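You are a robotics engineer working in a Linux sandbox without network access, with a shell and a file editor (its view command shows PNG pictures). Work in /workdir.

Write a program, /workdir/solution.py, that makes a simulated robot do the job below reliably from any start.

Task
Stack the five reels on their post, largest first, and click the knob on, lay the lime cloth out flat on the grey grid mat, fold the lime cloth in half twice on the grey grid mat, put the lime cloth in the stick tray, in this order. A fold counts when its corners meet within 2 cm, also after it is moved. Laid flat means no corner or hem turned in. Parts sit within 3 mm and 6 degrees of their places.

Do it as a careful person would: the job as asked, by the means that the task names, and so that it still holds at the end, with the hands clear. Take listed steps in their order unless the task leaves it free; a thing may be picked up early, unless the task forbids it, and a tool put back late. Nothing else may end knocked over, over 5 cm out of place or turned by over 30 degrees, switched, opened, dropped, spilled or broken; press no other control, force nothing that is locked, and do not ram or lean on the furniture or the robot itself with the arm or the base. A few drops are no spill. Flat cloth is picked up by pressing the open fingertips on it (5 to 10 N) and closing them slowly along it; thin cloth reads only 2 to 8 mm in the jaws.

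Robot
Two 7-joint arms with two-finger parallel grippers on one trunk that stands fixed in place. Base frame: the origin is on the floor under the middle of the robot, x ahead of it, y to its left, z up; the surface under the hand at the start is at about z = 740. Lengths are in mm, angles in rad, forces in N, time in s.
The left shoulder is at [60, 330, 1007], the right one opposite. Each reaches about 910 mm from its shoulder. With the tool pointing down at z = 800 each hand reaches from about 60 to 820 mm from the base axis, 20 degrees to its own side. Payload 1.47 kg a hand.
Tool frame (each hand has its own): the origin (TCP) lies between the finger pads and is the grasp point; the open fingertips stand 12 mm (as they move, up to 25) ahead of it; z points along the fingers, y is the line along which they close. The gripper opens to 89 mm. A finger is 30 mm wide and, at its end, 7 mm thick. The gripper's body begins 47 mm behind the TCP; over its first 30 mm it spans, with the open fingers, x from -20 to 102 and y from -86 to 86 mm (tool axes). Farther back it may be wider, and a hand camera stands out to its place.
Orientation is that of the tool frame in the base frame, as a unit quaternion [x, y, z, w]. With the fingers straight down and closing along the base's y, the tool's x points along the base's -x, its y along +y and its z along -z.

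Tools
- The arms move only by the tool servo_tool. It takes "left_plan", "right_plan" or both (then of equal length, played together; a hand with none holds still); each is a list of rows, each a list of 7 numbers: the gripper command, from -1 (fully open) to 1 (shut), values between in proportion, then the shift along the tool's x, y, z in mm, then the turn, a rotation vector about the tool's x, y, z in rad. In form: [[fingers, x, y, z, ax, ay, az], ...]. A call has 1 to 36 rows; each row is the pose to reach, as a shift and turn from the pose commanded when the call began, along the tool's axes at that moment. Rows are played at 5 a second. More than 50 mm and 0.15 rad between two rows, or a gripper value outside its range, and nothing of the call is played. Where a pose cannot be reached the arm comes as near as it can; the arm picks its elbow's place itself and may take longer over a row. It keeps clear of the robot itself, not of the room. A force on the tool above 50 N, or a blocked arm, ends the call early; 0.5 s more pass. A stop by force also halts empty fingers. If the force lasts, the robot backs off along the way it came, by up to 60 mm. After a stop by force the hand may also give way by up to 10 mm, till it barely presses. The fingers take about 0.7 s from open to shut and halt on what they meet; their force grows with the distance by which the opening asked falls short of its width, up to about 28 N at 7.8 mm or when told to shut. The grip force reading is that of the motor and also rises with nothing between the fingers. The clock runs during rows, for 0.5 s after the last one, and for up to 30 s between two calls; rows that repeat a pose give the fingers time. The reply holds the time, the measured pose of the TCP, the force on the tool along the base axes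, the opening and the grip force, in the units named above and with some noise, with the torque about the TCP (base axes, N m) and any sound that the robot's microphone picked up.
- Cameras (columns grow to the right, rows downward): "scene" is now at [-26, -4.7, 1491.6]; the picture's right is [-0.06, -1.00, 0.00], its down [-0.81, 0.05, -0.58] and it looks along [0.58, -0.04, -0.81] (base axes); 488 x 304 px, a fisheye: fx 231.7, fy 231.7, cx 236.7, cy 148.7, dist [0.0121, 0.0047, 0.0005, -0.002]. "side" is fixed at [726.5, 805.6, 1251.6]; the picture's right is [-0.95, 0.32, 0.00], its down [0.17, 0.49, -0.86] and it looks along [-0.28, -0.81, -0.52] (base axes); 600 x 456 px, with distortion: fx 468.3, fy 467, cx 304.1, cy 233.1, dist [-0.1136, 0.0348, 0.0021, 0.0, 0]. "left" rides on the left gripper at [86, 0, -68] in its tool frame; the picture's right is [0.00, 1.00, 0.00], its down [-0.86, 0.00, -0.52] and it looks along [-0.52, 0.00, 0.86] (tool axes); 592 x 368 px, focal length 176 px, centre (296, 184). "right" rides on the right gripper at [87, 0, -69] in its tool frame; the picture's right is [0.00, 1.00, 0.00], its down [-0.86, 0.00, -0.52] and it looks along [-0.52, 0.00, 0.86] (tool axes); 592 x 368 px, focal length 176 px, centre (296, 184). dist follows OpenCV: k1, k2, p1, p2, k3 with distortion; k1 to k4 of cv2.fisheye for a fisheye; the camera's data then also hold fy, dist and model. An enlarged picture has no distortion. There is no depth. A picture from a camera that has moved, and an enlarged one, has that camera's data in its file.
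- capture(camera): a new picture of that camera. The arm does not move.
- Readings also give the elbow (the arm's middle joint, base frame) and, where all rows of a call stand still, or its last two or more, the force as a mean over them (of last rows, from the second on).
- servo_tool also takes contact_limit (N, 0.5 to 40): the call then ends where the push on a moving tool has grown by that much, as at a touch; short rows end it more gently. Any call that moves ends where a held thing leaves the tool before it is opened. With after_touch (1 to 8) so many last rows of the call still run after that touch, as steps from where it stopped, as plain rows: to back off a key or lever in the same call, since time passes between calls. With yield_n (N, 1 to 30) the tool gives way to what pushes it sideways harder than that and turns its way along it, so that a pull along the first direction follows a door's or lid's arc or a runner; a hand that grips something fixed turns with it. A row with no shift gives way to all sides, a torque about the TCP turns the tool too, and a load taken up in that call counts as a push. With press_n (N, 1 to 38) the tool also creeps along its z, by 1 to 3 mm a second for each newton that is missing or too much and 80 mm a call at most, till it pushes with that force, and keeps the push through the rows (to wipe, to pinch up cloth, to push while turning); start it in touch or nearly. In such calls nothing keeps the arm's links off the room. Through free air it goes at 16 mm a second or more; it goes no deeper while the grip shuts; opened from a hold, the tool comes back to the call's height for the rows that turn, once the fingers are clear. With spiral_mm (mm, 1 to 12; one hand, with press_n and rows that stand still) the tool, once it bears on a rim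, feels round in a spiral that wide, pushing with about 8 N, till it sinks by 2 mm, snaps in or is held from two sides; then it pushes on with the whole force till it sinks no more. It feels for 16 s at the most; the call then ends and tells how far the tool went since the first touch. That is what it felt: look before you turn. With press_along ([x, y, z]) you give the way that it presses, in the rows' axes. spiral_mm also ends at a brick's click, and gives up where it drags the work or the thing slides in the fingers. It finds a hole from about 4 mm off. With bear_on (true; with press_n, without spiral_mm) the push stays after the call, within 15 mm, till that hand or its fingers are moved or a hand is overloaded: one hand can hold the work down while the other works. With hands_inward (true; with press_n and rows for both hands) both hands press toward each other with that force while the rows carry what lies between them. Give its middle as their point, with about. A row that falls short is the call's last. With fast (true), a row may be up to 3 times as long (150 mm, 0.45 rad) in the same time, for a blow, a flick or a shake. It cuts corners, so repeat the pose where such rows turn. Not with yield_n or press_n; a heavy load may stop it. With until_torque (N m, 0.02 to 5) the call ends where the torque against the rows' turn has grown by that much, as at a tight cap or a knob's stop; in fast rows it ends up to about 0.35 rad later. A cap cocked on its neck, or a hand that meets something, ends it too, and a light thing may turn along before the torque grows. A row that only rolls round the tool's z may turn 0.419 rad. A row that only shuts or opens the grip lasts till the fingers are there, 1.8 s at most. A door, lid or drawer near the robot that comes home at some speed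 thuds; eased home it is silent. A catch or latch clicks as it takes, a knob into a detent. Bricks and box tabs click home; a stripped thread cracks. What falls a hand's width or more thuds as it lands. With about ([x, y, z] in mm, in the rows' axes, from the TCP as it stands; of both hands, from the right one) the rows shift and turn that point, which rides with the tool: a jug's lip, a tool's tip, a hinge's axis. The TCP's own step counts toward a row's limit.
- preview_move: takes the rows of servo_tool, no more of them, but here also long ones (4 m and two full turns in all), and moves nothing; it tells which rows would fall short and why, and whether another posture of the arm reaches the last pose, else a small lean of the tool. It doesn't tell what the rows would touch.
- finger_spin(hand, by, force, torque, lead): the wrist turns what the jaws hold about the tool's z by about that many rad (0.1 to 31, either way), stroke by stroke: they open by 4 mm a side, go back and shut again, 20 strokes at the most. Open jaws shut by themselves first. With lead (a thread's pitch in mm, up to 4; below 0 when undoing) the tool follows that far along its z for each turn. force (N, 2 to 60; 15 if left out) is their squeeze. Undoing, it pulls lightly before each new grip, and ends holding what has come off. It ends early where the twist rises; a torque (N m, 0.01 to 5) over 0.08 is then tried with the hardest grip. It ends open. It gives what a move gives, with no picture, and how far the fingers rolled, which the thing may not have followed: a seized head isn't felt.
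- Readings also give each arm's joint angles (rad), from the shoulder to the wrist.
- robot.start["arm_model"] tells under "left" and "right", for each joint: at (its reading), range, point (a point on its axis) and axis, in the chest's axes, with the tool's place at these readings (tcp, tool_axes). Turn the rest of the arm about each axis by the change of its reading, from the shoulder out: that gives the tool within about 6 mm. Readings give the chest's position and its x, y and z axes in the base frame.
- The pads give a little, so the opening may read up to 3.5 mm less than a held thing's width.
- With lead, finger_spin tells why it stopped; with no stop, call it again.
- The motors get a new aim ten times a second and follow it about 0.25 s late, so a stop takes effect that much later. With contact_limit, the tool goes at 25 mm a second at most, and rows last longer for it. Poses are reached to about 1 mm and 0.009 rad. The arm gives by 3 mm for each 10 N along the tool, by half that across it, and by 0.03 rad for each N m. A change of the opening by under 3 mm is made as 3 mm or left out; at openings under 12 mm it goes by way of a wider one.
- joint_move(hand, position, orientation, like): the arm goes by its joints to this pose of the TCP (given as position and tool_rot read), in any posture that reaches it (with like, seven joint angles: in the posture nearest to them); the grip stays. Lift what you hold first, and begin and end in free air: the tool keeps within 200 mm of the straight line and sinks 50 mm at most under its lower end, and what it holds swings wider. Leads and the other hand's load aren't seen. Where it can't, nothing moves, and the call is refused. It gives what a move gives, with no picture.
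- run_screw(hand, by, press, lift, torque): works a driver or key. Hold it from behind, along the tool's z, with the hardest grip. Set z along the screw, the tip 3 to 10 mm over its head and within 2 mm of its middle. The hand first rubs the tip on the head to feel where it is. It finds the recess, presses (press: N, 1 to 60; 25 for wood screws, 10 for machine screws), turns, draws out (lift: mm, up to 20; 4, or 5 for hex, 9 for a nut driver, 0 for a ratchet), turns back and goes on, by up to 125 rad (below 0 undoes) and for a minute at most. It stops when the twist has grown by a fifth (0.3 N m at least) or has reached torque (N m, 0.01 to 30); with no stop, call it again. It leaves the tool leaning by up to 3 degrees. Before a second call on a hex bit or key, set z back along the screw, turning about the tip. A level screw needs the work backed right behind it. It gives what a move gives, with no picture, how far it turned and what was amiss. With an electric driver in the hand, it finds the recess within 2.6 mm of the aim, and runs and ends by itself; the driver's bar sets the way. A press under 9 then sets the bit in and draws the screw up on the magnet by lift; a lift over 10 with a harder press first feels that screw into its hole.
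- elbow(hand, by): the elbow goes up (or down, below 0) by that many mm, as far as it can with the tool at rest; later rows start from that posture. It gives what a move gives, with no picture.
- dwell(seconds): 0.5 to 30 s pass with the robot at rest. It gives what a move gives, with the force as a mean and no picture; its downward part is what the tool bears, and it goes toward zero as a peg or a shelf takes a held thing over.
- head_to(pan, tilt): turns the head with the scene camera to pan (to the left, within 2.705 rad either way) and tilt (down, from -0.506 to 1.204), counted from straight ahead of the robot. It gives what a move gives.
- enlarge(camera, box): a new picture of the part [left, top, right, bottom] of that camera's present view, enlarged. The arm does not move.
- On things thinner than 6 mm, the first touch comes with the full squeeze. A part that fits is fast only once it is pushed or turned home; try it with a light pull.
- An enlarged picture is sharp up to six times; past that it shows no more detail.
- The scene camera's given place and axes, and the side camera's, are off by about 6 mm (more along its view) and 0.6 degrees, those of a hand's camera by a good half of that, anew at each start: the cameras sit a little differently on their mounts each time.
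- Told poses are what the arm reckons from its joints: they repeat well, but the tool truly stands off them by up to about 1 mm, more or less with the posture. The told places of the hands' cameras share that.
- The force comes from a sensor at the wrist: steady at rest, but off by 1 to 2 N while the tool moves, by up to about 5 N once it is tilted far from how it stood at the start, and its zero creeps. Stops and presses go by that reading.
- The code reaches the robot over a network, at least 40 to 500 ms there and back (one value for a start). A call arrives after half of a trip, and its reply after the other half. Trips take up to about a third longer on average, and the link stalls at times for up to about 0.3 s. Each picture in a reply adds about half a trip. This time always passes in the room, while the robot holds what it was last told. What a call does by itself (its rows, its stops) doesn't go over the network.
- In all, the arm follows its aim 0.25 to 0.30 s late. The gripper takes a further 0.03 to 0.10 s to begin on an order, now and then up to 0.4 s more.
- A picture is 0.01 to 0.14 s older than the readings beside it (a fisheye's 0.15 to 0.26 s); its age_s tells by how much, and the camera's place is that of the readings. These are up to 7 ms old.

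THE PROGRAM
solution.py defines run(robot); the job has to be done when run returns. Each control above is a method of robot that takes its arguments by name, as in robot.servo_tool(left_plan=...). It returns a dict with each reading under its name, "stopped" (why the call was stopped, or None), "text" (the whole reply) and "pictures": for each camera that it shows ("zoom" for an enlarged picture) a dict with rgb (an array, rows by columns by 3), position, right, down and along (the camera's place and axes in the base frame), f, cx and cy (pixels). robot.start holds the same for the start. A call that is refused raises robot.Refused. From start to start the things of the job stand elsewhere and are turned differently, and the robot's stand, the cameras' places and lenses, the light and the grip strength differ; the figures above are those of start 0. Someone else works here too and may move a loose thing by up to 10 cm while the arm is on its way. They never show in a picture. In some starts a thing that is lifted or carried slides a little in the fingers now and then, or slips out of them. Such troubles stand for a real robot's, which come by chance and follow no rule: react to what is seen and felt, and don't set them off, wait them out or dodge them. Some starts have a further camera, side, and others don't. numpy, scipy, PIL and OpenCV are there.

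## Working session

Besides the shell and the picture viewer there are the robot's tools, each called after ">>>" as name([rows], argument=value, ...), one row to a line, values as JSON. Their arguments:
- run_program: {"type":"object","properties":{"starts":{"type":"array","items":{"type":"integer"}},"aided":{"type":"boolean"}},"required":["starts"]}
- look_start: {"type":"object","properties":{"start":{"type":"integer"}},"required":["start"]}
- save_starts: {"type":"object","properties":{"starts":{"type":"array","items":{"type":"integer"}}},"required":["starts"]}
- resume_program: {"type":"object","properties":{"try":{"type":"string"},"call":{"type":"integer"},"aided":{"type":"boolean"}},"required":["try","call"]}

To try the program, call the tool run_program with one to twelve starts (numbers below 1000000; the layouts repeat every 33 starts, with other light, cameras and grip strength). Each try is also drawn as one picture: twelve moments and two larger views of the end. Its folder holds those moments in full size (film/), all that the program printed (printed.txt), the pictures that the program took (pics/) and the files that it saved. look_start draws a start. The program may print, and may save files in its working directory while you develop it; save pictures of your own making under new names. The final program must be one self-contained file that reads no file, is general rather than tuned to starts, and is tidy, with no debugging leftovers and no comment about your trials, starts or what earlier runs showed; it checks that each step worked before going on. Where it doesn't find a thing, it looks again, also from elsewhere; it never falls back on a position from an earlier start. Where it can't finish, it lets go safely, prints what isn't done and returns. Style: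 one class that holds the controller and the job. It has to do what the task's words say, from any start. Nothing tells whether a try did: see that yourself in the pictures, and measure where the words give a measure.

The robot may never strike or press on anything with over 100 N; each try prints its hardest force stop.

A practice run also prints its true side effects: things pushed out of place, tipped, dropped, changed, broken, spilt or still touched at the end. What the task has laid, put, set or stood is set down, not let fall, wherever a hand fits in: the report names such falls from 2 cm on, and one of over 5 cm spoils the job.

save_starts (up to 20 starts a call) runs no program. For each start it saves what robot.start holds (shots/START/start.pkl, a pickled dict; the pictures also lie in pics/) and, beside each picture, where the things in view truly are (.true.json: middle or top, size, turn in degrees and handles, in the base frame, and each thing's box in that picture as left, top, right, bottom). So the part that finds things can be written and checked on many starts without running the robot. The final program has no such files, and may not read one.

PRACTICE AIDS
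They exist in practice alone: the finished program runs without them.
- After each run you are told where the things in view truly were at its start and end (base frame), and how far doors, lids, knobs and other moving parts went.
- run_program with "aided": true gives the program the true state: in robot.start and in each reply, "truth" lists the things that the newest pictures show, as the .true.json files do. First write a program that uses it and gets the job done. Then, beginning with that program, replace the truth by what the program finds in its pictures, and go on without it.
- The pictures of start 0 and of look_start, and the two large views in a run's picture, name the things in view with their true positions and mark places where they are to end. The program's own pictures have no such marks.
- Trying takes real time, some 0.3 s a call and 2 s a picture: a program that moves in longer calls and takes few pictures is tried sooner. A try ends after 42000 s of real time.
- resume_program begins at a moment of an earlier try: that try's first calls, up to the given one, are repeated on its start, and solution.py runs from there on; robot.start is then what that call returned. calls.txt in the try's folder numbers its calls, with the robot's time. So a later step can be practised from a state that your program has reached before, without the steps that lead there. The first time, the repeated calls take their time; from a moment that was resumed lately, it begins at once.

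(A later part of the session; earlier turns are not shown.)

```bash
cd /workdir && cat dev/ctl.py dev/vis.py
```

```text
class Job:
    def __init__(self, robot):
        self.robot = robot
        self.state = robot.start
        self.model = robot.start['arm_model']
        self.chest = np.array(robot.start['chest position'])
        self.opening = {hand: OPEN for hand in HANDS}
        self.mount = {hand: np.zeros(6) for hand in HANDS}
        self.parked = set()
        self.post = self.mat = self.tray = None
        self.parts = []
        self.clutter = []
        self.stacked = 0

    # ---- arms

    def call(self, name, **arguments):
        reply = getattr(self.robot, name)(**arguments)
        if 'left_position' in reply:
            self.state = reply
        return reply

    def tcp(self, hand):
        return np.array(self.state[hand + '_position'], float)

    def axes(self, hand):
        return Rotation.from_quat(self.state[hand + '_tool_rot']).as_matrix()

    def width(self, hand):
        return self.state[hand + '_grip_width']

    def tip(self, hand):
        return self.tcp(hand) + self.axes(hand)[:, 2] * finger_length(self.opening[hand])

    def play(self, paths, **options):
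        """Plays equally long lists of (TCP, axes, opening); returns why it was stopped, if it was."""
        self.parked -= set(paths)
        for first in range(0, len(next(iter(paths.values()))), 36):
            plans = {}
            for hand, path in paths.items():
                origin, axes, rows = self.tcp(hand), self.axes(hand), path[first:first + 36]
                plans[hand + '_plan'] = [
                    [float(np.clip(1 - 2 * width / OPEN, -1, 1)), *((point - origin) @ axes).tolist(),
                     *Rotation.from_matrix(axes.T @ goal).as_rotvec().tolist()] for point, goal, width in rows]
                self.opening[hand] = rows[-1][2]
            stopped = self.call('servo_tool', **plans, **options)['stopped']
            if stopped:
                return stopped
        return None

    def move(self, routes, step=30., **options):
        """Leads the fingertips of one or both hands along lists of (point, axes)."""
        now = {hand: (self.tip(hand), self.axes(hand)) for hand in routes}
        paths = {hand: [] for hand in routes}
        for goals in zip(*routes.values()):
            goals = dict(zip(routes, goals))
            turns = {hand: Rotation.from_matrix(now[hand][1].T @ goals[hand][1]).as_rotvec() for hand in routes}
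            count = 1 + int(max(max(norm(goals[h][0] - now[h][0]) / step, norm(turns[h]) / .11) for h in routes))
            for hand, path in paths.items():
                width = self.opening[hand]
                for share in np.arange(1, count + 1) / count:
                    axes = now[hand][1] @ turn(turns[hand], share)
                    point = now[hand][0] + (goals[hand][0] - now[hand][0]) * share
                    path.append((point - axes[:, 2] * finger_length(width), axes, width))
            now = goals
        return self.play(paths, **options)

    def go(self, hand, point, axes=None, step=30., **options):
        return self.move({hand: [(point, self.axes(hand) if axes is None else axes)]}, step, **options)

    def grip(self, widths, rows=1, **options):
        """Sets the openings with the arms standing still."""
        return self.play({hand: [(self.tcp(hand), self.axes(hand), width)] * rows
                          for hand, width in widths.items()}, **options)

    def posture(self, hand, point, axes):
        """Joint angles with the elbow up that put the fingertips at the point, or None."""
        tcp = point - axes[:, 2] * finger_length(self.opening[hand])
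        if stretch(hand, tcp, axes) > ARM_REACH:
            return None
        model, side = self.model[hand], 1 if hand == 'right' else -1
        outward = heading(tcp - WRIST * axes[:, 2] - SHOULDER[hand])
        roll = wrap(outward - np.arctan2(axes[0, 1], -axes[1, 1]))
        joints = vec(side * outward, .4, 0, 1.8, 0, .9 if axes[2, 2] < -.45 else -.4, side * roll)
        low, high = np.array(model['range']).T + [[.08], [-.08]]
        low[3] = .45
        for _ in range(40):
            place, rotation, joint_axes, points = forward_kinematics(model, joints)
            error = np.r_[(tcp - self.chest - place) / 300, Rotation.from_matrix(axes @ rotation.T).as_rotvec()]
            if norm(error) < 2e-3:
                return joints
            jacobian = np.vstack([np.cross(joint_axes, place - points).T / 300, joint_axes.T])
            jacobian[:, 2] = 0
            change = jacobian.T @ np.linalg.solve(jacobian @ jacobian.T + 1e-3 * np.eye(6), error)
            joints = np.clip(joints + change * min(1, .4 / np.abs(change).max()), low, high)
        return None

    def within_reach(self, hand, point, axes):
        """The point, drawn toward the shoulder as far as the arm's length asks for."""
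        inward = unit(at(SHOULDER[hand] - point, 0))
        while stretch(hand, point - axes[:, 2] * finger_length(self.opening[hand]), axes) > ARM_REACH - 4:
            point = point + 3 * inward
        return point

    def rise(self, *hands):
        """Lifts the hands to where they pass over everything."""
        routes = {}
        for hand in hands:
            tip, axes = self.tip(hand), self.axes(hand)
            if tip[2] < TRAVEL - 15:
                routes[hand] = [(self.within_reach(hand, at(tip, z), axes), axes)
                                for z in (min(tip[2] + 45, TRAVEL), TRAVEL)]
        if routes:
            self.move(routes)

    def fly(self, hand, point, axes):
        """Goes over everything to the point and arrives in a known posture."""
        self.rise(hand)
        self.parked.discard(hand)
        above, inward = at(point, max(point[2], TRAVEL)), unit(at(SHOULDER[hand] - point, 0))
        for back in (0, 60, 130, 200):
            via = self.within_reach(hand, above + back * (inward + Z / 4), axes)
            joints = self.posture(hand, via, axes)
            if joints is None:
                continue
            try:
                self.call('joint_move', hand=hand, like=joints.tolist(),
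                          position=(via - axes[:, 2] * finger_length(self.opening[hand])).tolist(),
                          orientation=Rotation.from_matrix(axes).as_quat().tolist())
            except self.robot.Refused:
                continue
            if back or point[2] < TRAVEL:
                self.move({hand: [(self.within_reach(hand, goal, axes), axes) for goal in (above, point)]})
            return
        raise Failed('the %s arm finds no way to a pose' % hand)

    def park(self, *hands):
        """Takes the hands to the sides, out of each other's way and out of the head's view."""
        self.rise(*hands)
        for hand in set(hands) - self.parked:
            outward = rad(65 if hand == 'left' else -65)
            self.fly(hand, at(SHOULDER[hand] + 330 * along(outward), 1040), frame(outward))
            self.parked.add(hand)

    def use(self, hand):
        self.park(*(other for other in HANDS if other != hand))

    def obstacles(self, skip=None):
        """Everything that stands on the table as upright cylinders (x, y, radius, top)."""
        cylinders = [(*part['place'][:2], part['radius'], TABLE + part['height'])
                     for part in self.parts if part is not skip]
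        if skip is not self.post:
            cylinders += [(*self.post[:2], BASE_RADIUS, BASE_TOP), (*self.post[:2], KNOB_RADIUS, ROD_TOP + 12),
                          (*self.post[:2], 29, BASE_TOP + self.stacked * REEL_HEIGHT)]
        centre, yaw = self.tray
        for side in yaw + np.arange(4) * np.pi / 2:
            for offset in np.linspace(-110, 110, 19):
                cylinders.append((*(centre + 110 * along(side) + offset * along(side + np.pi / 2))[:2], 7, TABLE + 24))
        return np.array(cylinders + self.clutter)

    def clearance(self, point, axes, width, cylinders):
        """Least distance from the hand, with its fingertips at the point, to the cylinders and the wall."""
        spheres = hand_spheres(width)
        centres = point + (spheres[:, :3] - Z * finger_length(width)) @ axes.T
        beside = np.linalg.norm(centres[:, None, :2] - cylinders[:, :2], axis=2) - cylinders[:, 2]
        above = centres[:, None, 2] - cylinders[:, 3]
        gaps = np.hypot(np.maximum(beside, 0), np.maximum(above, 0)) - spheres[:, 3:]
        return min(gaps.min(), (self.mat[0] + 305 - centres[:, 0] - spheres[:, 3]).min())

    # ---- cameras

    def corrected(self, camera, picture):
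        """The picture with its axes as a matrix and, for a hand's camera, with the calibrated mount."""
        picture = dict(picture, position=np.array(picture['position'], float),
                       axes=np.array([picture['right'], picture['down'], picture['along']], float).T)
        if camera in HANDS:
            tool, mount = self.axes(camera), self.mount[camera]
            picture['position'] += tool @ mount[:3]
            picture['axes'] = turn(tool @ mount[3:], 1) @ picture['axes']
        return picture

    def look(self, camera, point, radius):
        """An enlarged picture of the disc with this radius round the point."""
        if camera == 'scene':
            view = self.head_view
        else:
            view, tool = dict(self.hand_view[camera]), self.axes(camera)
            view.update(position=self.tcp(camera) + tool @ view['position'], axes=tool @ view['axes'])
        u, v = project(view, [point + radius * along(angle) for angle in np.arange(12) * np.pi / 6])
        rows, columns = view['rgb'].shape[:2]
        box = np.clip([u.min(), v.min(), u.max(), v.max()], 0, [columns - 12, rows - 12, columns, rows])
        box[2:] = np.maximum(box[2:], box[:2] + 12)
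        reply = self.call('enlarge', camera=camera, box=[int(round(edge)) for edge in box])
        return self.corrected(camera, reply['pictures']['zoom'])

    def note_hand_cameras(self):
        """Keeps where each hand's camera is told to sit in its tool frame."""
        self.hand_view = {}
        for hand in HANDS:
            view, tool = self.corrected(hand, self.call('capture', camera=hand)['pictures'][hand]), self.axes(hand)
            self.hand_view[hand] = dict(view, position=(view['position'] - self.tcp(hand)) @ tool,
                                        axes=tool.T @ view['axes'])

    def turn_head(self, pan, tilt):
        self.call('head_to', pan=pan, tilt=tilt)
        self.call('dwell', seconds=.5)
        self.head_view = self.corrected('scene', self.call('capture', camera='scene')['pictures']['scene'])



def top_view(picture, centre, half, z, scale=1.):
    """The picture redrawn on the level z round the centre, and the place of each pixel; rows go along x."""
    steps = np.arange(-half, half, 1 / scale)
    x, y = np.meshgrid(centre[0] + steps, centre[1] + steps, indexing='ij')
    places = np.stack([x, y, np.full_like(x, z)], -1)
    return sample(picture, places), places


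def relief(colours):
    """Fine detail of a picture as bytes, whatever the light."""
    grey = np.log(np.nan_to_num(colours.mean(2)) + 8)
    return np.clip(128 + 500 * (ndimage.gaussian_filter(grey, 1) - ndimage.gaussian_filter(grey, 5)), 0, 255).astype(np.uint8)


def lime(colours):
    """Above zero where the colour is that of the cloth."""
    red, green, blue = np.moveaxis(ndimage.gaussian_filter(np.nan_to_num(colours), (.7, .7, 0)), -1, 0)
    return np.minimum(.62 * green - blue, 1.04 * green - red) / (green + 20) - .02


def meet(first, second):
    """Where the straight lines through two sets of points cross."""
    ways = [np.linalg.svd(points - points.mean(0), full_matrices=False)[2][0] for points in (first, second)]
    shares = np.linalg.lstsq(np.array([ways[0], -ways[1]]).T, second.mean(0) - first.mean(0), rcond=None)[0]
    return first.mean(0) + shares[0] * ways[0]


class Outline:
    """The cloth's outline as seen from above, anticlockwise, with its tips."""

    def __init__(self, colours, places):
        labels, count = ndimage.label(ndimage.binary_opening(lime(colours) > 0, iterations=2) , np.ones((3, 3)))
        if not count:
            raise Failed('the cloth is not in view')
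        body = labels == 1 + np.argmax(np.bincount(labels.ravel())[1:])
        body = ndimage.binary_fill_holes(ndimage.binary_dilation(body, iterations=4) & (lime(colours) > 0))
        self.whole = not np.isnan(colours[ndimage.binary_dilation(body, iterations=3)]).any() and body[1:-1, 1:-1].sum() == body.sum()
        self.area, self.centre = float(body.sum()), places[body].mean(0)
        contour = max(cv2.findContours(body.astype(np.uint8), cv2.RETR_EXTERNAL, cv2.CHAIN_APPROX_NONE)[0], key=len)[:, 0]
        edge = ndimage.gaussian_filter1d(places[contour[:, 1], contour[:, 0]], 1.5, axis=0, mode='wrap')
        if np.cross(edge, np.roll(edge, -1, 0))[:, 2].sum() < 0:
            edge = edge[::-1]
        run = np.r_[0, np.cumsum(np.linalg.norm(np.roll(edge, -1, 0) - edge, axis=1))]
        self.edge = np.array([np.interp(np.arange(run[-1]), run[:-1], axis, period=run[-1]) for axis in edge.T]).T
        before, after = self.edge - np.roll(self.edge, 22, 0), np.roll(self.edge, -22, 0) - self.edge
        bend = np.arctan2(np.cross(before, after)[:, 2], (before * after).sum(1))
        self.tips = []
        for index in np.flatnonzero((bend == ndimage.maximum_filter1d(bend, 45, mode='wrap')) & (bend > rad(38))):
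            sides = [self.edge.take(index + way * np.arange(6, 30), 0, mode='wrap') for way in (-1, 1)]
            place, nearest = meet(*sides), self.edge[index]
            sharp = norm(place - nearest) < 5
            self.tips.append(dict(index=index, place=place if sharp else nearest, sharp=sharp, bend=bend[index],
                                  outward=unit(unit(before[index]) - unit(after[index]))))

    def between(self, first, second):
        """How far the outline stands out from the straight line between two tips."""
        count = (second['index'] - first['index']) % len(self.edge)
        points = self.edge.take(first['index'] + np.arange(count + 1), 0, mode='wrap')
        return (points - first['place']) @ np.cross(unit(second['place'] - first['place']), Z)

    def corners(self, ahead):
        """Near left, near right, far right and far left corner for someone who looks that way."""
        left, corners = np.cross(Z, ahead), []
        for outward in (left - ahead, -left - ahead, ahead - left, ahead + left):
            index = np.argmax(self.edge @ outward)
            place = meet(*(self.edge.take(index + way * np.arange(8, 34), 0, mode='wrap') for way in (-1, 1)))
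            corners.append(at(place if norm(place - self.edge[index]) < 9 else self.edge[index], MAT))
        return np.array(corners)

    def rim(self, point, outward):
        """Where the outline crosses the line that runs outward through the point."""
        offsets = self.edge - point
        crossing = (np.abs(offsets @ np.cross(Z, outward)) < 10) & ((self.edge - self.centre) @ outward > 0)
        return point + outward * np.median(offsets[crossing] @ outward)
```

```bash
cd /workdir && cat dev/see.py dev/cloth.py
```

```text
    def calibrate(self, hand):
        """Finds how the hand's camera really sits, from views of the mat's grid as the wrist rolls."""
        self.use(hand)
        self.grip({hand: OPEN})
        spot = self.mat + vec(-140, 140 if hand == 'left' else -140, 0)
        outward, views = heading(spot - SHOULDER[hand]), []
        for height, roll, aside in ((135, -1.4, 0), (135, 0, -60), (135, 0, 60), (135, 1.4, 0), (260, 1.4, -50), (260, -1.4, 50)):
            axes = frame(outward + roll)
            point = self.within_reach(hand, at(spot, MAT + height) + aside * along(outward + np.pi / 2), axes)
            (self.go if views else self.fly)(hand, point, axes)
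            picture = self.look(hand, spot, 150)
            colours, places = top_view(picture, spot, 150, MAT, 1.5)
            clear = ndimage.binary_erosion(colours.max(2) > .5 * np.nanmedian(colours), iterations=18)
            views.append((picture['position'], self.axes(hand), relief(colours), clear))
        on_mat, matches = np.abs(places - self.mat).max(2) < MAT_SIDE / 2 - 6, []
        for first, second in combinations(views, 2):
            starts = cv2.goodFeaturesToTrack(first[2], 150, .15, 12, mask=np.uint8(on_mat & first[3] & second[3]))
            if starts is not None:
                flow = dict(nextPts=None, winSize=(25, 25), maxLevel=2)
                ends = cv2.calcOpticalFlowPyrLK(first[2], second[2], starts, **flow)[0]
                back = cv2.calcOpticalFlowPyrLK(second[2], first[2], ends, **flow)[0]
                good = (np.abs(back - starts).max((1, 2)) < .5) & (np.abs(ends - starts).max((1, 2)) < 24)
                matches.append([(*view[:2], places[0, 0] + pixels[good, 0] @ np.array([Y, X]) / 1.5)
                                for view, pixels in ((first, starts), (second, ends))])

        def misfit(mount, scale):
            def place(position, tool, points):
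                origin = position + tool @ mount[:3]
                return onto_plane(origin, origin + (points - position) @ turn(tool @ mount[3:], 1).T, MAT)
            gaps = np.concatenate([(place(*a) - place(*b))[:, :2] for a, b in matches])
            gaps /= np.sqrt(1 + (gaps ** 2).sum(1, keepdims=True) / scale ** 2)
            return np.r_[mount / np.repeat([6, .01], 3), gaps.ravel()]

        mount = np.zeros(6)
        for scale in (10, 2, .6):
            fit = least_squares(misfit, mount, x_scale=np.repeat([1, .003], 3), args=(scale,))
            mount = fit.x
        self.mount[hand] += mount
        return len(fit.fun) // 2, np.median(np.abs(fit.fun))

    def view_cloth(self, centre, radius=230):
        """The cloth's outline, seen by the right hand's camera from straight above."""
        hand = 'right'
        self.use(hand)
        self.grip({hand: OPEN})
        for _ in range(3):
            outward = heading(centre - SHOULDER[hand])
            axes = frame(outward, rad(15))
            self.fly(hand, at(centre, MAT + 1.75 * radius - 105) - 55 * along(outward), axes)
            picture = self.look(hand, at(centre, MAT), radius)
            outline = Outline(*top_view(picture, centre, radius + 40, MAT + 1))
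            if outline.whole:
                return outline
            centre, radius = outline.centre, max(radius + 30, 230)
        raise Failed('the cloth is not wholly in view')

    # ---- cloth

    def margin(self, hand, point, axes, width=0.):
        """How much farther the arm could stretch with its fingertips at the point."""
        return ARM_REACH - stretch(hand, point - axes[:, 2] * finger_length(width), axes)

    def tilted(self, hand, point, axes, width=0., least=0.):
        """The axes, leant toward the shoulder as far as the arm's length asks for."""
        hinge = np.cross(unit(at(point - SHOULDER[hand], 0)), Z)
        leant = [turn(hinge, angle) @ axes for angle in rad(np.arange(least, 51, 2))]
        return next((option for option in leant if self.margin(hand, point, option, width) > 5), leant[-1])

    def room(self, routes, width):
        """The least that is left of reach and of distance to things along these routes."""
        cylinders = self.obstacles()
        return min(min(self.margin(hand, *pose, width), self.clearance(*pose, width, cylinders) - 8)
                   for hand, route in routes.items() for pose in route)

    def lower(self, holds, width):
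        """Brings the fingertips of each hand to just above the cloth at its (point, axes)."""
        if len(holds) == 1:
            self.use(*holds)
        for hand in sorted(holds, key=self.parked.__contains__):
            self.fly(hand, at(holds[hand][0], MAT + 45), holds[hand][1])
        self.grip(dict.fromkeys(holds, width))
        self.move({hand: [(at(point, MAT + 5 + np.abs(axes[2, :2]) @ [15, width / 2 + 7]), axes)]
                   for hand, (point, axes) in holds.items()})

    def let_go(self, width, *hands):
        self.grip(dict.fromkeys(hands, width))
        self.move({hand: [(self.tip(hand) - 60 * self.axes(hand)[:, 2], self.axes(hand))] for hand in hands}, 15)

    def drag(self, routes):
        """Presses the fingertips on the cloth and leads them along the routes."""
        self.lower({hand: route[0] for hand, route in routes.items()}, DRAG_WIDTH)
        self.grip(dict.fromkeys(routes, DRAG_WIDTH), 4, press_n=3)
        self.move({hand: [(at(point, self.tip(hand)[2]), axes) for point, axes in route[1:]]
                   for hand, route in routes.items()}, 12, press_n=3)
        self.let_go(DRAG_WIDTH, *routes)

    def shift(self, centre, goal, angle):
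        """Moves and turns the open cloth with both hands far apart, so that it stays smooth."""
        options, shares = [], np.linspace(0, 1, 2 + int(abs(angle) / .15))
        for left, right in product(rad(np.arange(60, 181, 20)), rad(np.arange(-150, -29, 20))):
            across, routes = along(left) - along(right), {}
            for hand, side, sign in zip(HANDS, (left, right), (1, -1)):
                points = [at(centre + share * (goal - centre) + 110 * along(side + share * angle), MAT) for share in shares]
                routes[hand] = [(point, self.tilted(hand, point, frame(heading(sign * across) + share * angle), DRAG_WIDTH))
                                for point, share in zip(points, shares)]
            poses = [(hand, *pose) for hand, route in routes.items() for pose in route]
            if norm(across) > 1.2 and all(abs(self.roll(*pose)) < 2.6 for pose in poses):
                tilt = max(np.arccos(-axes[2, 2]) for _, _, axes in poses)
                options.append((10 * min(self.room(routes, DRAG_WIDTH), 5) + 110 * norm(across) - 100 * tilt
                                + 10 * unit(across)[1], routes))
        self.drag(max(options, key=lambda option: option[0])[1])

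    def roll(self, hand, point, axes):
        return wrap(np.arctan2(axes[0, 1], -axes[1, 1]) - heading(point - WRIST * axes[:, 2] - SHOULDER[hand]))

    def pinch(self, holds, width):
        """Gathers a ridge of flat cloth with each hand at its (point, axes)."""
        self.lower(holds, width)
        self.grip(dict.fromkeys(holds, width), 4, press_n=7)
        self.play({hand: [(self.tcp(hand), self.axes(hand), opening) for opening in (*np.linspace(width, 14, 5)[1:], 0, 0)]
                   for hand in holds}, press_n=7)

    def plan_folds(self, outline):
        """The holds at the middles of the side hems, the routes of the first fold and that of the second."""
        near_left, near_right, far_right, far_left = outline.corners(X)
        ahead = unit(far_left + far_right - near_left - near_right)
        left = np.cross(Z, ahead)
        points = {'left': outline.rim((near_left + far_left) / 2 + P['b1l'] * ahead, left) - 23 * left,
                  'right': outline.rim((near_right + far_right) / 2 + P['b1r'] * ahead, -left) + 26 * left}
        grips = {'left': frame(heading(left)), 'right': frame(heading(-left))}
        pitch = next(angle for angle in rad(np.arange(0, 60, 2))
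                     if self.margin('left', points['left'], turn(ahead, -angle) @ grips['left'], 40) > 5)
        grips['left'] = turn(ahead, -pitch) @ grips['left']
        steps = [(None, 60, 0), (None, 126, 12), (None, 161, 25), (206, 158, 25), (186, 144, 25), (126, 121, 25),
                 (86, 86, 25), (30, 28, 20), (0, 8, 18)]
        options = []
        for back, aside, last_lean in product(range(45, 156, 22), (26, 6, -14), (25, 5)):
            end = ((self.mat - outline.centre) @ ahead - back) * ahead + ((self.mat - outline.centre) @ left + aside) * left
            routes = {hand: [(at(point if run is None else point + end + run * ahead, MAT + height),
                              turn(left, -rad(lean)) @ grips[hand]) for run, height, lean in steps]
                      for hand, point in points.items()}
            start, finish = routes['left'][-1][0], routes['right'][-1][0] - P['extra'] * left + P['d_end'] * ahead
            swing, tilt = [], 0
            for angle in np.linspace(0, np.pi, 13)[1:]:
                radial = np.cos(angle) * left + np.sin(angle) * ahead
                point = (start + finish) / 2 + np.cos(angle) * (start - finish) / 2 + P['minor'] * np.sin(angle) * ahead
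                point[2] = MAT + np.interp(angle, [0, .6, 1.2, 2.2, 2.9, np.pi], [8, .8 * P['hi'], P['hi'], P['hi'], 30, P['low']])
                lean = np.interp(angle, [0, .5, 1, np.pi], [-18, 0, 15, last_lean])
                axes = turn(radial, rad(lean)) @ frame(heading(radial), -pitch * max(0, 1 - angle))
                swing.append((point, self.tilted('left', point, axes, least=np.interp(angle, [.8, 2], [0, P['tilt']]))))
                tilt = max(tilt, np.arccos(min(1, axes[:, 2] @ swing[-1][1][:, 2])))
            room = min(self.room(routes, 18), self.room({'left': swing}, 18))
            options.append((10 * min(room, 4) - 100 * tilt - .05 * back + .05 * aside + .5 * last_lean, routes, swing,
                            (back, aside, last_lean, np.degrees(pitch), np.degrees(tilt), room)))
        _, routes, swing, info = max(options, key=lambda option: option[0])
        print('plan', np.round(info))
        return {hand: (points[hand], grips[hand]) for hand in HANDS}, routes, swing

    def fold(self, outline):
        """Lays the hanging halves down toward the robot, then swings the fold's left end over the hems onto its right end."""
        holds, routes, swing = self.plan_folds(outline)
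        self.pinch(holds, 40)
        self.move(routes, 12)
        self.let_go(18, 'right')
        self.park('right')
        self.note('F1')
        self.move({'left': swing}, 12)
        self.let_go(18, 'left')
        return swing[-1][0] + 50 * Y + 65 * X

    def to_tray(self, outline):
        """Takes the middle of the second fold and draws the pack over the rim into the tray."""
        hand, (tray, yaw) = 'left', self.tray
        corners, entry = outline.corners(Y), along(yaw + np.pi / 2)
        outward = np.cross(unit(corners[3] - corners[2]), Z)
        edge = outline.rim(corners[2:].mean(0) + P['t_side'] * np.cross(outward, Z), outward)

        def leaning(way, lean, pitch):
            return turn(np.cross(Z, way), rad(lean)) @ frame(heading(way) - np.pi / 2, rad(pitch))

        def least_pitch(point, way, lean, width):
            return next((pitch for pitch in range(0, 36, 3) if self.margin(hand, point, leaning(way, lean, pitch), width) > 10), 36)
        lean, depth = P['t_lean'], P['t_in']
        width = (depth + 9) / np.cos(rad(lean))
        pitch = least_pitch(edge, outward, lean, width)
        axes = leaning(outward, lean, pitch)
        across, low = axes[:, 1] * np.sign(axes[:, 1] @ outward), P['t_low'] + 7 * np.sin(rad(lean)) + 15 * np.sin(rad(pitch))

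        def pose(opening):
            gap = max(opening, 4)
            point = at(edge - depth * outward + gap * np.cos(rad(lean)) * outward, MAT + low) - across * gap / 2
            return point - axes[:, 2] * finger_length(opening), axes, opening
        self.use(hand)
        point = pose(width)[0] + axes[:, 2] * finger_length(width)
        self.fly(hand, point + 50 * Z, axes)
        self.grip({hand: width})
        self.go(hand, point, axes, 15)
        self.play({hand: [pose(opening) for opening in (width, *np.linspace(width, 14, int((width - 10) / 3.5))[1:], 7, 0, 0)]})
        self.note('loop', pitch)
        tip, before, high = self.tip(hand), at(tray, MAT) - (TRAY_SIDE / 2 + 35) * entry, P['t_high']
        way = unit(at(before - 25 * entry - tip, 0))
        stops = [(tip + 15 * outward, 14, outward, 30), (tip + 40 * way, 14, way, 30), (before - 35 * entry, 20, way, 30)]
        stops += [(tray + run * entry, height, entry, lean) for run, height, lean in
                  ((-150, high, 35), (-60, high, 35), (0, high - 10, 35), (35, 28, 30), (58, 14, 30))]
        route = [(at(point, MAT + height), leaning(way, lean, least_pitch(at(point, MAT + height), way, lean, 0)))
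                 for point, height, way, lean in stops]
        self.move({hand: route[:3]}, 12)
        self.note('dragged')
        self.move({hand: route[3:]}, 12)
        self.let_go(22, hand)
```

```bash
cd /workdir && cat dev/aid.py dev/e40.py dev/e21.py; cat mk.sh; cat lay.py
```

```text
import pickle, time, json
from PIL import Image
np.set_printoptions(precision=1, suppress=True, linewidth=200)
class Dev(Job):
    T = {}; shots = []; n = 0
    def __init__(self, robot):
        super().__init__(robot); self.t0 = time.time()
        if self.model is None: self.model = pickle.load(open('/workdir/shots/0/start.pkl', 'rb'))['arm_model']
        for t in robot.start.get('truth', []): self.T[t['name'] + ('_top' if 'top' in t else '')] = t
        for h in HANDS:
            if robot.start[h + '_grip_width'] < 80: self.opening[h] = robot.start[h + '_grip_width'] if robot.start[h + '_grip_width'] > 10 else 0
    def call(self, name, **k):
        r = super().call(name, **k)
        for t in r.get('truth', []): self.T[t['name'] + ('_top' if 'top' in t else '')] = t
        if r.get('stopped'): print('  stop:', name, r['stopped'][:80])
        if 'out of reach' in r['text']: print('  SHORT', name, [l for l in r['text'].split('\n') if 'out of reach' in l][0][:100])
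        return r
    def keep(self, tag, cam, pic):
        self.shots.append(dict(tag=tag, cam=cam, pic=pic, T=dict(self.T), tcp=self.tcp(cam) if cam in HANDS else None, tool=self.axes(cam) if cam in HANDS else None))
        self.n += 1; Image.fromarray(pic['rgb']).save('v%02d_%s.png' % (self.n, tag.replace(' ', '_')))
        pickle.dump(self.shots, open('shots.pkl', 'wb'))
    def side(self, P, size, tag):
        c = self.robot.start['pictures'].get('side')
        if c is None: return
        d = P - c['position']; x, y, z = d @ c['right'], d @ c['down'], d @ c['along']
        u, v, half = c['cx'] + c['f'] * x / z, c['cy'] + c['f'] * y / z, c['f'] * size / 2 / norm(d)
        z = self.call('enlarge', camera='side', box=[int(max(u - half, 0)), int(max(v - half * .7, 0)), int(min(u + half, 600)), int(min(v + half * .7, 456))])['pictures']['zoom']
        self.n += 1; Image.fromarray(z['rgb']).save('v%02d_%s.png' % (self.n, tag))
    def C(self, msg=None, fresh=True):
        if fresh: self.call('capture', camera='side' if 'side' in self.robot.start['pictures'] else 'scene')
        t = self.T['lime cloth']; C = np.array(t['own_corners'])
        if msg: print(msg, C.astype(int).tolist(), 'gap %.0f' % max(norm(p - q) for p in C for q in C), 'top', t['top_z'], t['lies_open'])
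        return C
    def aided_scene(self):
        self.note_hand_cameras(); self.park(*HANDS); self.turn_head(-.15, .9); T = self.T
        self.post = vec(*T['ribbon post']['centre']); self.mat = vec(*T['grey grid mat_top']['top']); self.tray = (vec(*T['stick tray_top']['top']), rad((T['stick tray_top']['yaw'] + 45) % 90 - 45))
        names = [c + ' satin reel' for c in ('purple', 'orange', 'red', 'teal', 'pink')] + ['post knob']
        self.parts = [dict(name=n, place=vec(*T[n]['centre']), radius=T[n]['size'][0] / 2, height=T[n]['size'][2]) for n in names if n in T]
    def layout(self):
        best = []
        for s in range(33):
            e = []
            for cam in ('scene', 'side', 'left', 'right'):
                try: T = json.load(open(f'/workdir/shots/{s}/pics/000_{cam}.true.json'))['things']
                except OSError: continue
                e += [norm(np.subtract(t['centre'], self.T[t['name']]['centre'])) for t in T if 'reel' in t['name'] and t['name'] in self.T]
            best.append((np.median(e), s))
        return min(best)[1]
    def st(self, msg): print(msg, *['%s %.1f/%.0f' % (h[0], self.width(h), self.state[h + '_grip_force']) for h in HANDS])
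P = dict(slide=0, f=6, b1l=1.5, b1r=-1, d=17, h=1., d_end=5, extra=2, stroke=None, t_lean=45, t_in=22, t_low=.5, t_high=55, t_side=0)
def corners(j, tag, fresh=True):
    C = j.C(fresh=fresh)[[1, 2, 3, 0]]; R = (C - C[0])[1:]
    print(tag, 'long', *(-R[:, 1]).round().astype(int), 'hemward', *R[:, 0].round().astype(int), 'GAP %.0f' % max(norm(p - q) for p in C for q in C), 'jaws %.1f %.1f' % (j.width('left'), j.width('right')))
    return C
def strip(j, tag, fresh=True):
    C = j.C(fresh=fresh); ey = unit(at(C[0] + C[3] - C[1] - C[2], 0)); ex = np.cross(ey, Z)
    print(tag, 'far-near L %.0f R %.0f' % ((C[3] - C[0]) @ ex, (C[2] - C[1]) @ ex), 'lat %.0f %.0f' % ((C[3] - C[0]) @ ey, (C[2] - C[1]) @ ey), 'at', (C[[0, 3]].mean(0) - j.mat)[:2].round(), 'jaws %.1f' % j.width('right'))
def run(robot):
    try: go(robot)
    except Exception as e:
        import traceback; print('ERR', repr(e), [f.name for f in traceback.extract_tb(e.__traceback__)][2:6])
def go(robot):
    j = Dev(robot); j.aided_scene(); j.parts = []; j.stacked = 5; mat = j.mat; n = j.layout(); P.update(PAR.get(n, {})); print(PAR.get(n))
    look = j.look; j.tag = 'look'
    def note(tag, *a):
        if tag == 'F1': strip(j, tag)
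    j.note = note
    def spy(cam, p, r):
        pic = look(cam, p, r); j.keep(j.tag, cam, pic); return pic
    j.calibrate('right'); j.look = spy
    o = j.view_cloth(j.C().mean(0), 240); C = o.corners(along(rad(12))); a = heading(C[2] + C[3] - C[0] - C[1])
    j.shift(C.mean(0), mat + vec(-15, 18, 0), -a)
    o = j.view_cloth(mat); C = o.corners(X); 0 and print('squared', (C.mean(0) - mat)[:2].round(), 'yaw %.1f' % np.degrees(heading(C[2] + C[3] - C[0] - C[1])), 'area', o.area, np.linalg.norm(C - np.roll(C, 1, 0), axis=1).round())
    c = j.fold(o); j.tag = 'pack'
    o = j.view_cloth(c, 150); corners(j, 'F2', 0)
    j.to_tray(o)
    j.park('left'); C = corners(j, 'TRAY'); print((o.centre - mat)[:2].round(), (C.mean(0) - j.tray[0])[:2].round()); j.keep('tray', 'scene', look('scene', j.tray[0], 150))
P.update(extra=2, d_end=-7, minor=105, hi=55, low=19, tilt=25)
PAR = {}
import pickle, time
np.set_printoptions(precision=1, suppress=True, linewidth=200)
class Dev(Job):
    T = {}; shots = []
    def call(self, name, **k):
        r = super().call(name, **k)
        for t in r.get('truth', []): self.T[t['name'] + ('_top' if 'top' in t else '')] = t
        if r.get('stopped'): print('  stop:', name, r['stopped'][:80])
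        if 'out of reach' in r['text']: print('  SHORT', name)
        return r
    def keep(self, tag, cam, pic):
        self.shots.append(dict(tag=tag, cam=cam, pic=pic, T=dict(self.T), tcp=self.tcp(cam) if cam in HANDS else None, tool=self.axes(cam) if cam in HANDS else None))
    def plan_grasp(self, part):
        cyl = self.obstacles(part); best = []
        for hand in HANDS:
            for tilt in rad([30, 38, 46]):
                for az in rad(np.arange(-180, 180, 15)):
                    R = frame(az, tilt); tip = self.grasp_tip(part['place'], az, tilt)
                    s = stretch(hand, tip - R[:, 2] * 22, R)
                    if s > ARM_REACH - 3: continue
                    c = min(self.clearance(tip + Z * dz, R, 2 * part['radius'] + 16, cyl) for dz in (0, 50))
                    off = abs(wrap(az - heading(tip - SHOULDER[hand])))
                    best.append((min(c, 12) * 3 - off * 6 - (tilt - rad(30)) * 30 - max(s - 520, 0) * .04, hand, az, tilt, c))
        for _, hand, az, tilt, c in sorted(best, reverse=True):
            if self.posture(hand, self.grasp_tip(part['place'], az, tilt), frame(az, tilt)) is not None: return hand, az, tilt, c
    def grasp_tip(self, place, az, tilt):
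        return at(place, TABLE + 3.5) - along(az) * 7 + frame(az, tilt)[:, 0] * 15
    def plan_place(self, hand, tilt):
        out = heading(self.post - SHOULDER[hand]); cyl = self.obstacles(self.post)
        for d in rad([0, 20, -20, 40, -40, 60, -60, 80, -80, 100, -100]):
            R = frame(out + d, tilt)
            if all(self.posture(hand, at(self.post, z) - along(out + d) * back, R) is not None for z, back in ((765, 0), (TRAVEL, 60))) and self.clearance(at(self.post, 765), R, 70, cyl) > 5: return out + d
def run(robot):
    j = Dev(robot); t0 = time.time()
    for t in robot.start['truth']: j.T[t['name'] + ('_top' if 'top' in t else '')] = t
    j.note_hand_cameras(); j.park(*HANDS); j.turn_head(-.15, .9)
    j.keep('head', 'scene', j.head_view)
    for x in (420, 790):
        for y in (-520, -130, 260): j.keep('survey', 'scene', j.look('scene', vec(x, y, 750), 260))
    T = j.T
    j.post = vec(*T['ribbon post']['centre']); j.mat = vec(*T['grey grid mat_top']['top']); j.tray = (vec(*T['stick tray']['centre']), rad(T['stick tray']['yaw']))
    names = [c + ' satin reel' for c in ('purple', 'orange', 'red', 'teal', 'pink')] + ['post knob']
    j.parts = [dict(name=n, place=vec(*T[n]['centre']), radius=T[n]['size'][0] / 2, height=T[n]['size'][2]) for n in names]
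    for hand in HANDS:
        j.use(hand); out = heading(j.post - SHOULDER[hand]); j.grip({hand: 0})
        first = True
        for z, d, dx in ((880, -80, 0), (880, 0, 0), (880, 80, 0), (990, 80, 0), (990, -80, 0), (900, 0, -90)):
            R = frame(out + rad(d)); p = j.within_reach(hand, at(j.post, z) + along(out) * dx, R)
            j.fly(hand, p, R) if first else j.go(hand, p, R)
            first = False
            j.keep('cal', hand, j.look(hand, at(j.post, BASE_TOP), 65))
    print('cal done', round(time.time() - t0), j.state['clock'])
    for part in list(j.parts):
        hand, az, tilt, c = j.plan_grasp(part); R = frame(az, tilt); top = TABLE + part['height']; knob = part['height'] == 20
        j.use(hand); j.grip({hand: 2 * part['radius'] + 16})
        j.fly(hand, j.grasp_tip(part['place'], az, tilt) + Z * 50, R)
        j.keep('part ' + part['name'], hand, j.look(hand, at(part['place'], top), 55))
        moved = vec(*T[part['name']]['centre']) - part['place']
        if norm(moved) > 3: print('MOVED', moved); part['place'] += moved; j.go(hand, j.grasp_tip(part['place'], az, tilt) + Z * 50, R)
        j.go(hand, j.grasp_tip(part['place'], az, tilt), R, step=15, contact_limit=6)
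        j.grip({hand: 0}); w = j.width(hand)
        held = (at(part['place'], top) - j.tcp(hand)) @ j.axes(hand)
        j.parts.remove(part)
        pa = j.plan_place(hand, tilt); R = frame(pa, tilt)
        def tip_for(p): return p - R @ held + R[:, 2] * finger_length(0)
        j.fly(hand, tip_for(at(j.post, ROD_TOP + part['height'] + 25)) - along(pa) * 60, R)
        j.keep('held ' + part['name'], hand, j.look(hand, j.tcp(hand) + j.axes(hand) @ held, 40))
        e = vec(*T[part['name']]['centre']) + Z * part['height'] / 2 - j.tcp(hand) - j.axes(hand) @ held
        j.keep('post', hand, j.look(hand, at(j.post, BASE_TOP), 65))
        j.post = vec(*T['ribbon post']['centre'])
        j.move({hand: [(tip_for(at(j.post, ROD_TOP + part['height'] + 15)), R), (tip_for(at(j.post, ROD_TOP + part['height'] + 5)), R)]})
        seat = BASE_TOP + j.stacked * REEL_HEIGHT + part['height']
        j.go(hand, tip_for(at(j.post, seat - 3)), R, step=5, contact_limit=6)
        z = (j.tcp(hand) + j.axes(hand) @ held)[2]
        print(part['name'][:6], hand, np.degrees([az, tilt, pa]), 'clear %.0f' % c, 'w', w, j.width(hand), 'err', e, 'top-seat %.1f' % (z - seat), j.state[hand + '_ft_force'], np.array(j.state[hand + '_joint angles']))
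        if knob:
            for f in (15, 25):
                j.grip({hand: 0}, 8, press_n=f, press_along=(-Z @ j.axes(hand)).tolist())
                print(f, (j.tcp(hand) + j.axes(hand) @ held)[2], j.width(hand), [l for l in j.state['text'].split('\n') if 'sound' in l or 'click' in l], [k for k in j.state if not k.startswith(('left', 'right'))])
        j.grip({hand: 2 * part['radius'] + 16})
        j.go(hand, j.tip(hand) - along(pa) * 30 + Z * 12); j.rise(hand); j.stacked += 1
    j.park(*HANDS)
    j.keep('done', 'scene', j.look('scene', at(j.post, 800), 110))
    print([(T[n]['centre'], T[n]['tilt']) for n in names], round(time.time() - t0))
    pickle.dump(j.shots, open('shots.pkl', 'wb'))
cat dev/core.py dev/vis.py dev/ctl.py dev/see.py dev/cloth.py dev/aid.py dev/$1.py > solution.py; python3 -c "import solution"
import json,numpy as np,pickle
def layout(s):
    T={}
    for cam in ('scene','side','left','right'):
        try: things=json.load(open(f'/workdir/shots/{s}/pics/000_{cam}.true.json'))['things']
        except OSError: continue
        for t in things: T[t['name']+('_top' if 'top' in t else '')]=t
    return T
if __name__=='__main__':
  for s in range(33):
    T=layout(s); m=np.array(T['grey grid mat_top']['top']); t=T.get('stick tray_top'); p=T.get('ribbon post'); c=T['lime cloth']
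    print(s,m[:2].astype(int),'tray',None if t is None else ((np.array(t['top'])-m)[:2].astype(int),int((t['yaw']+45)%90-45)),'post',None if p is None else (np.array(p['centre'])-m)[:2].astype(int),'cloth',(np.mean(c['own_corners'],0)-m)[:2].astype(int),c['lies_open'])
```

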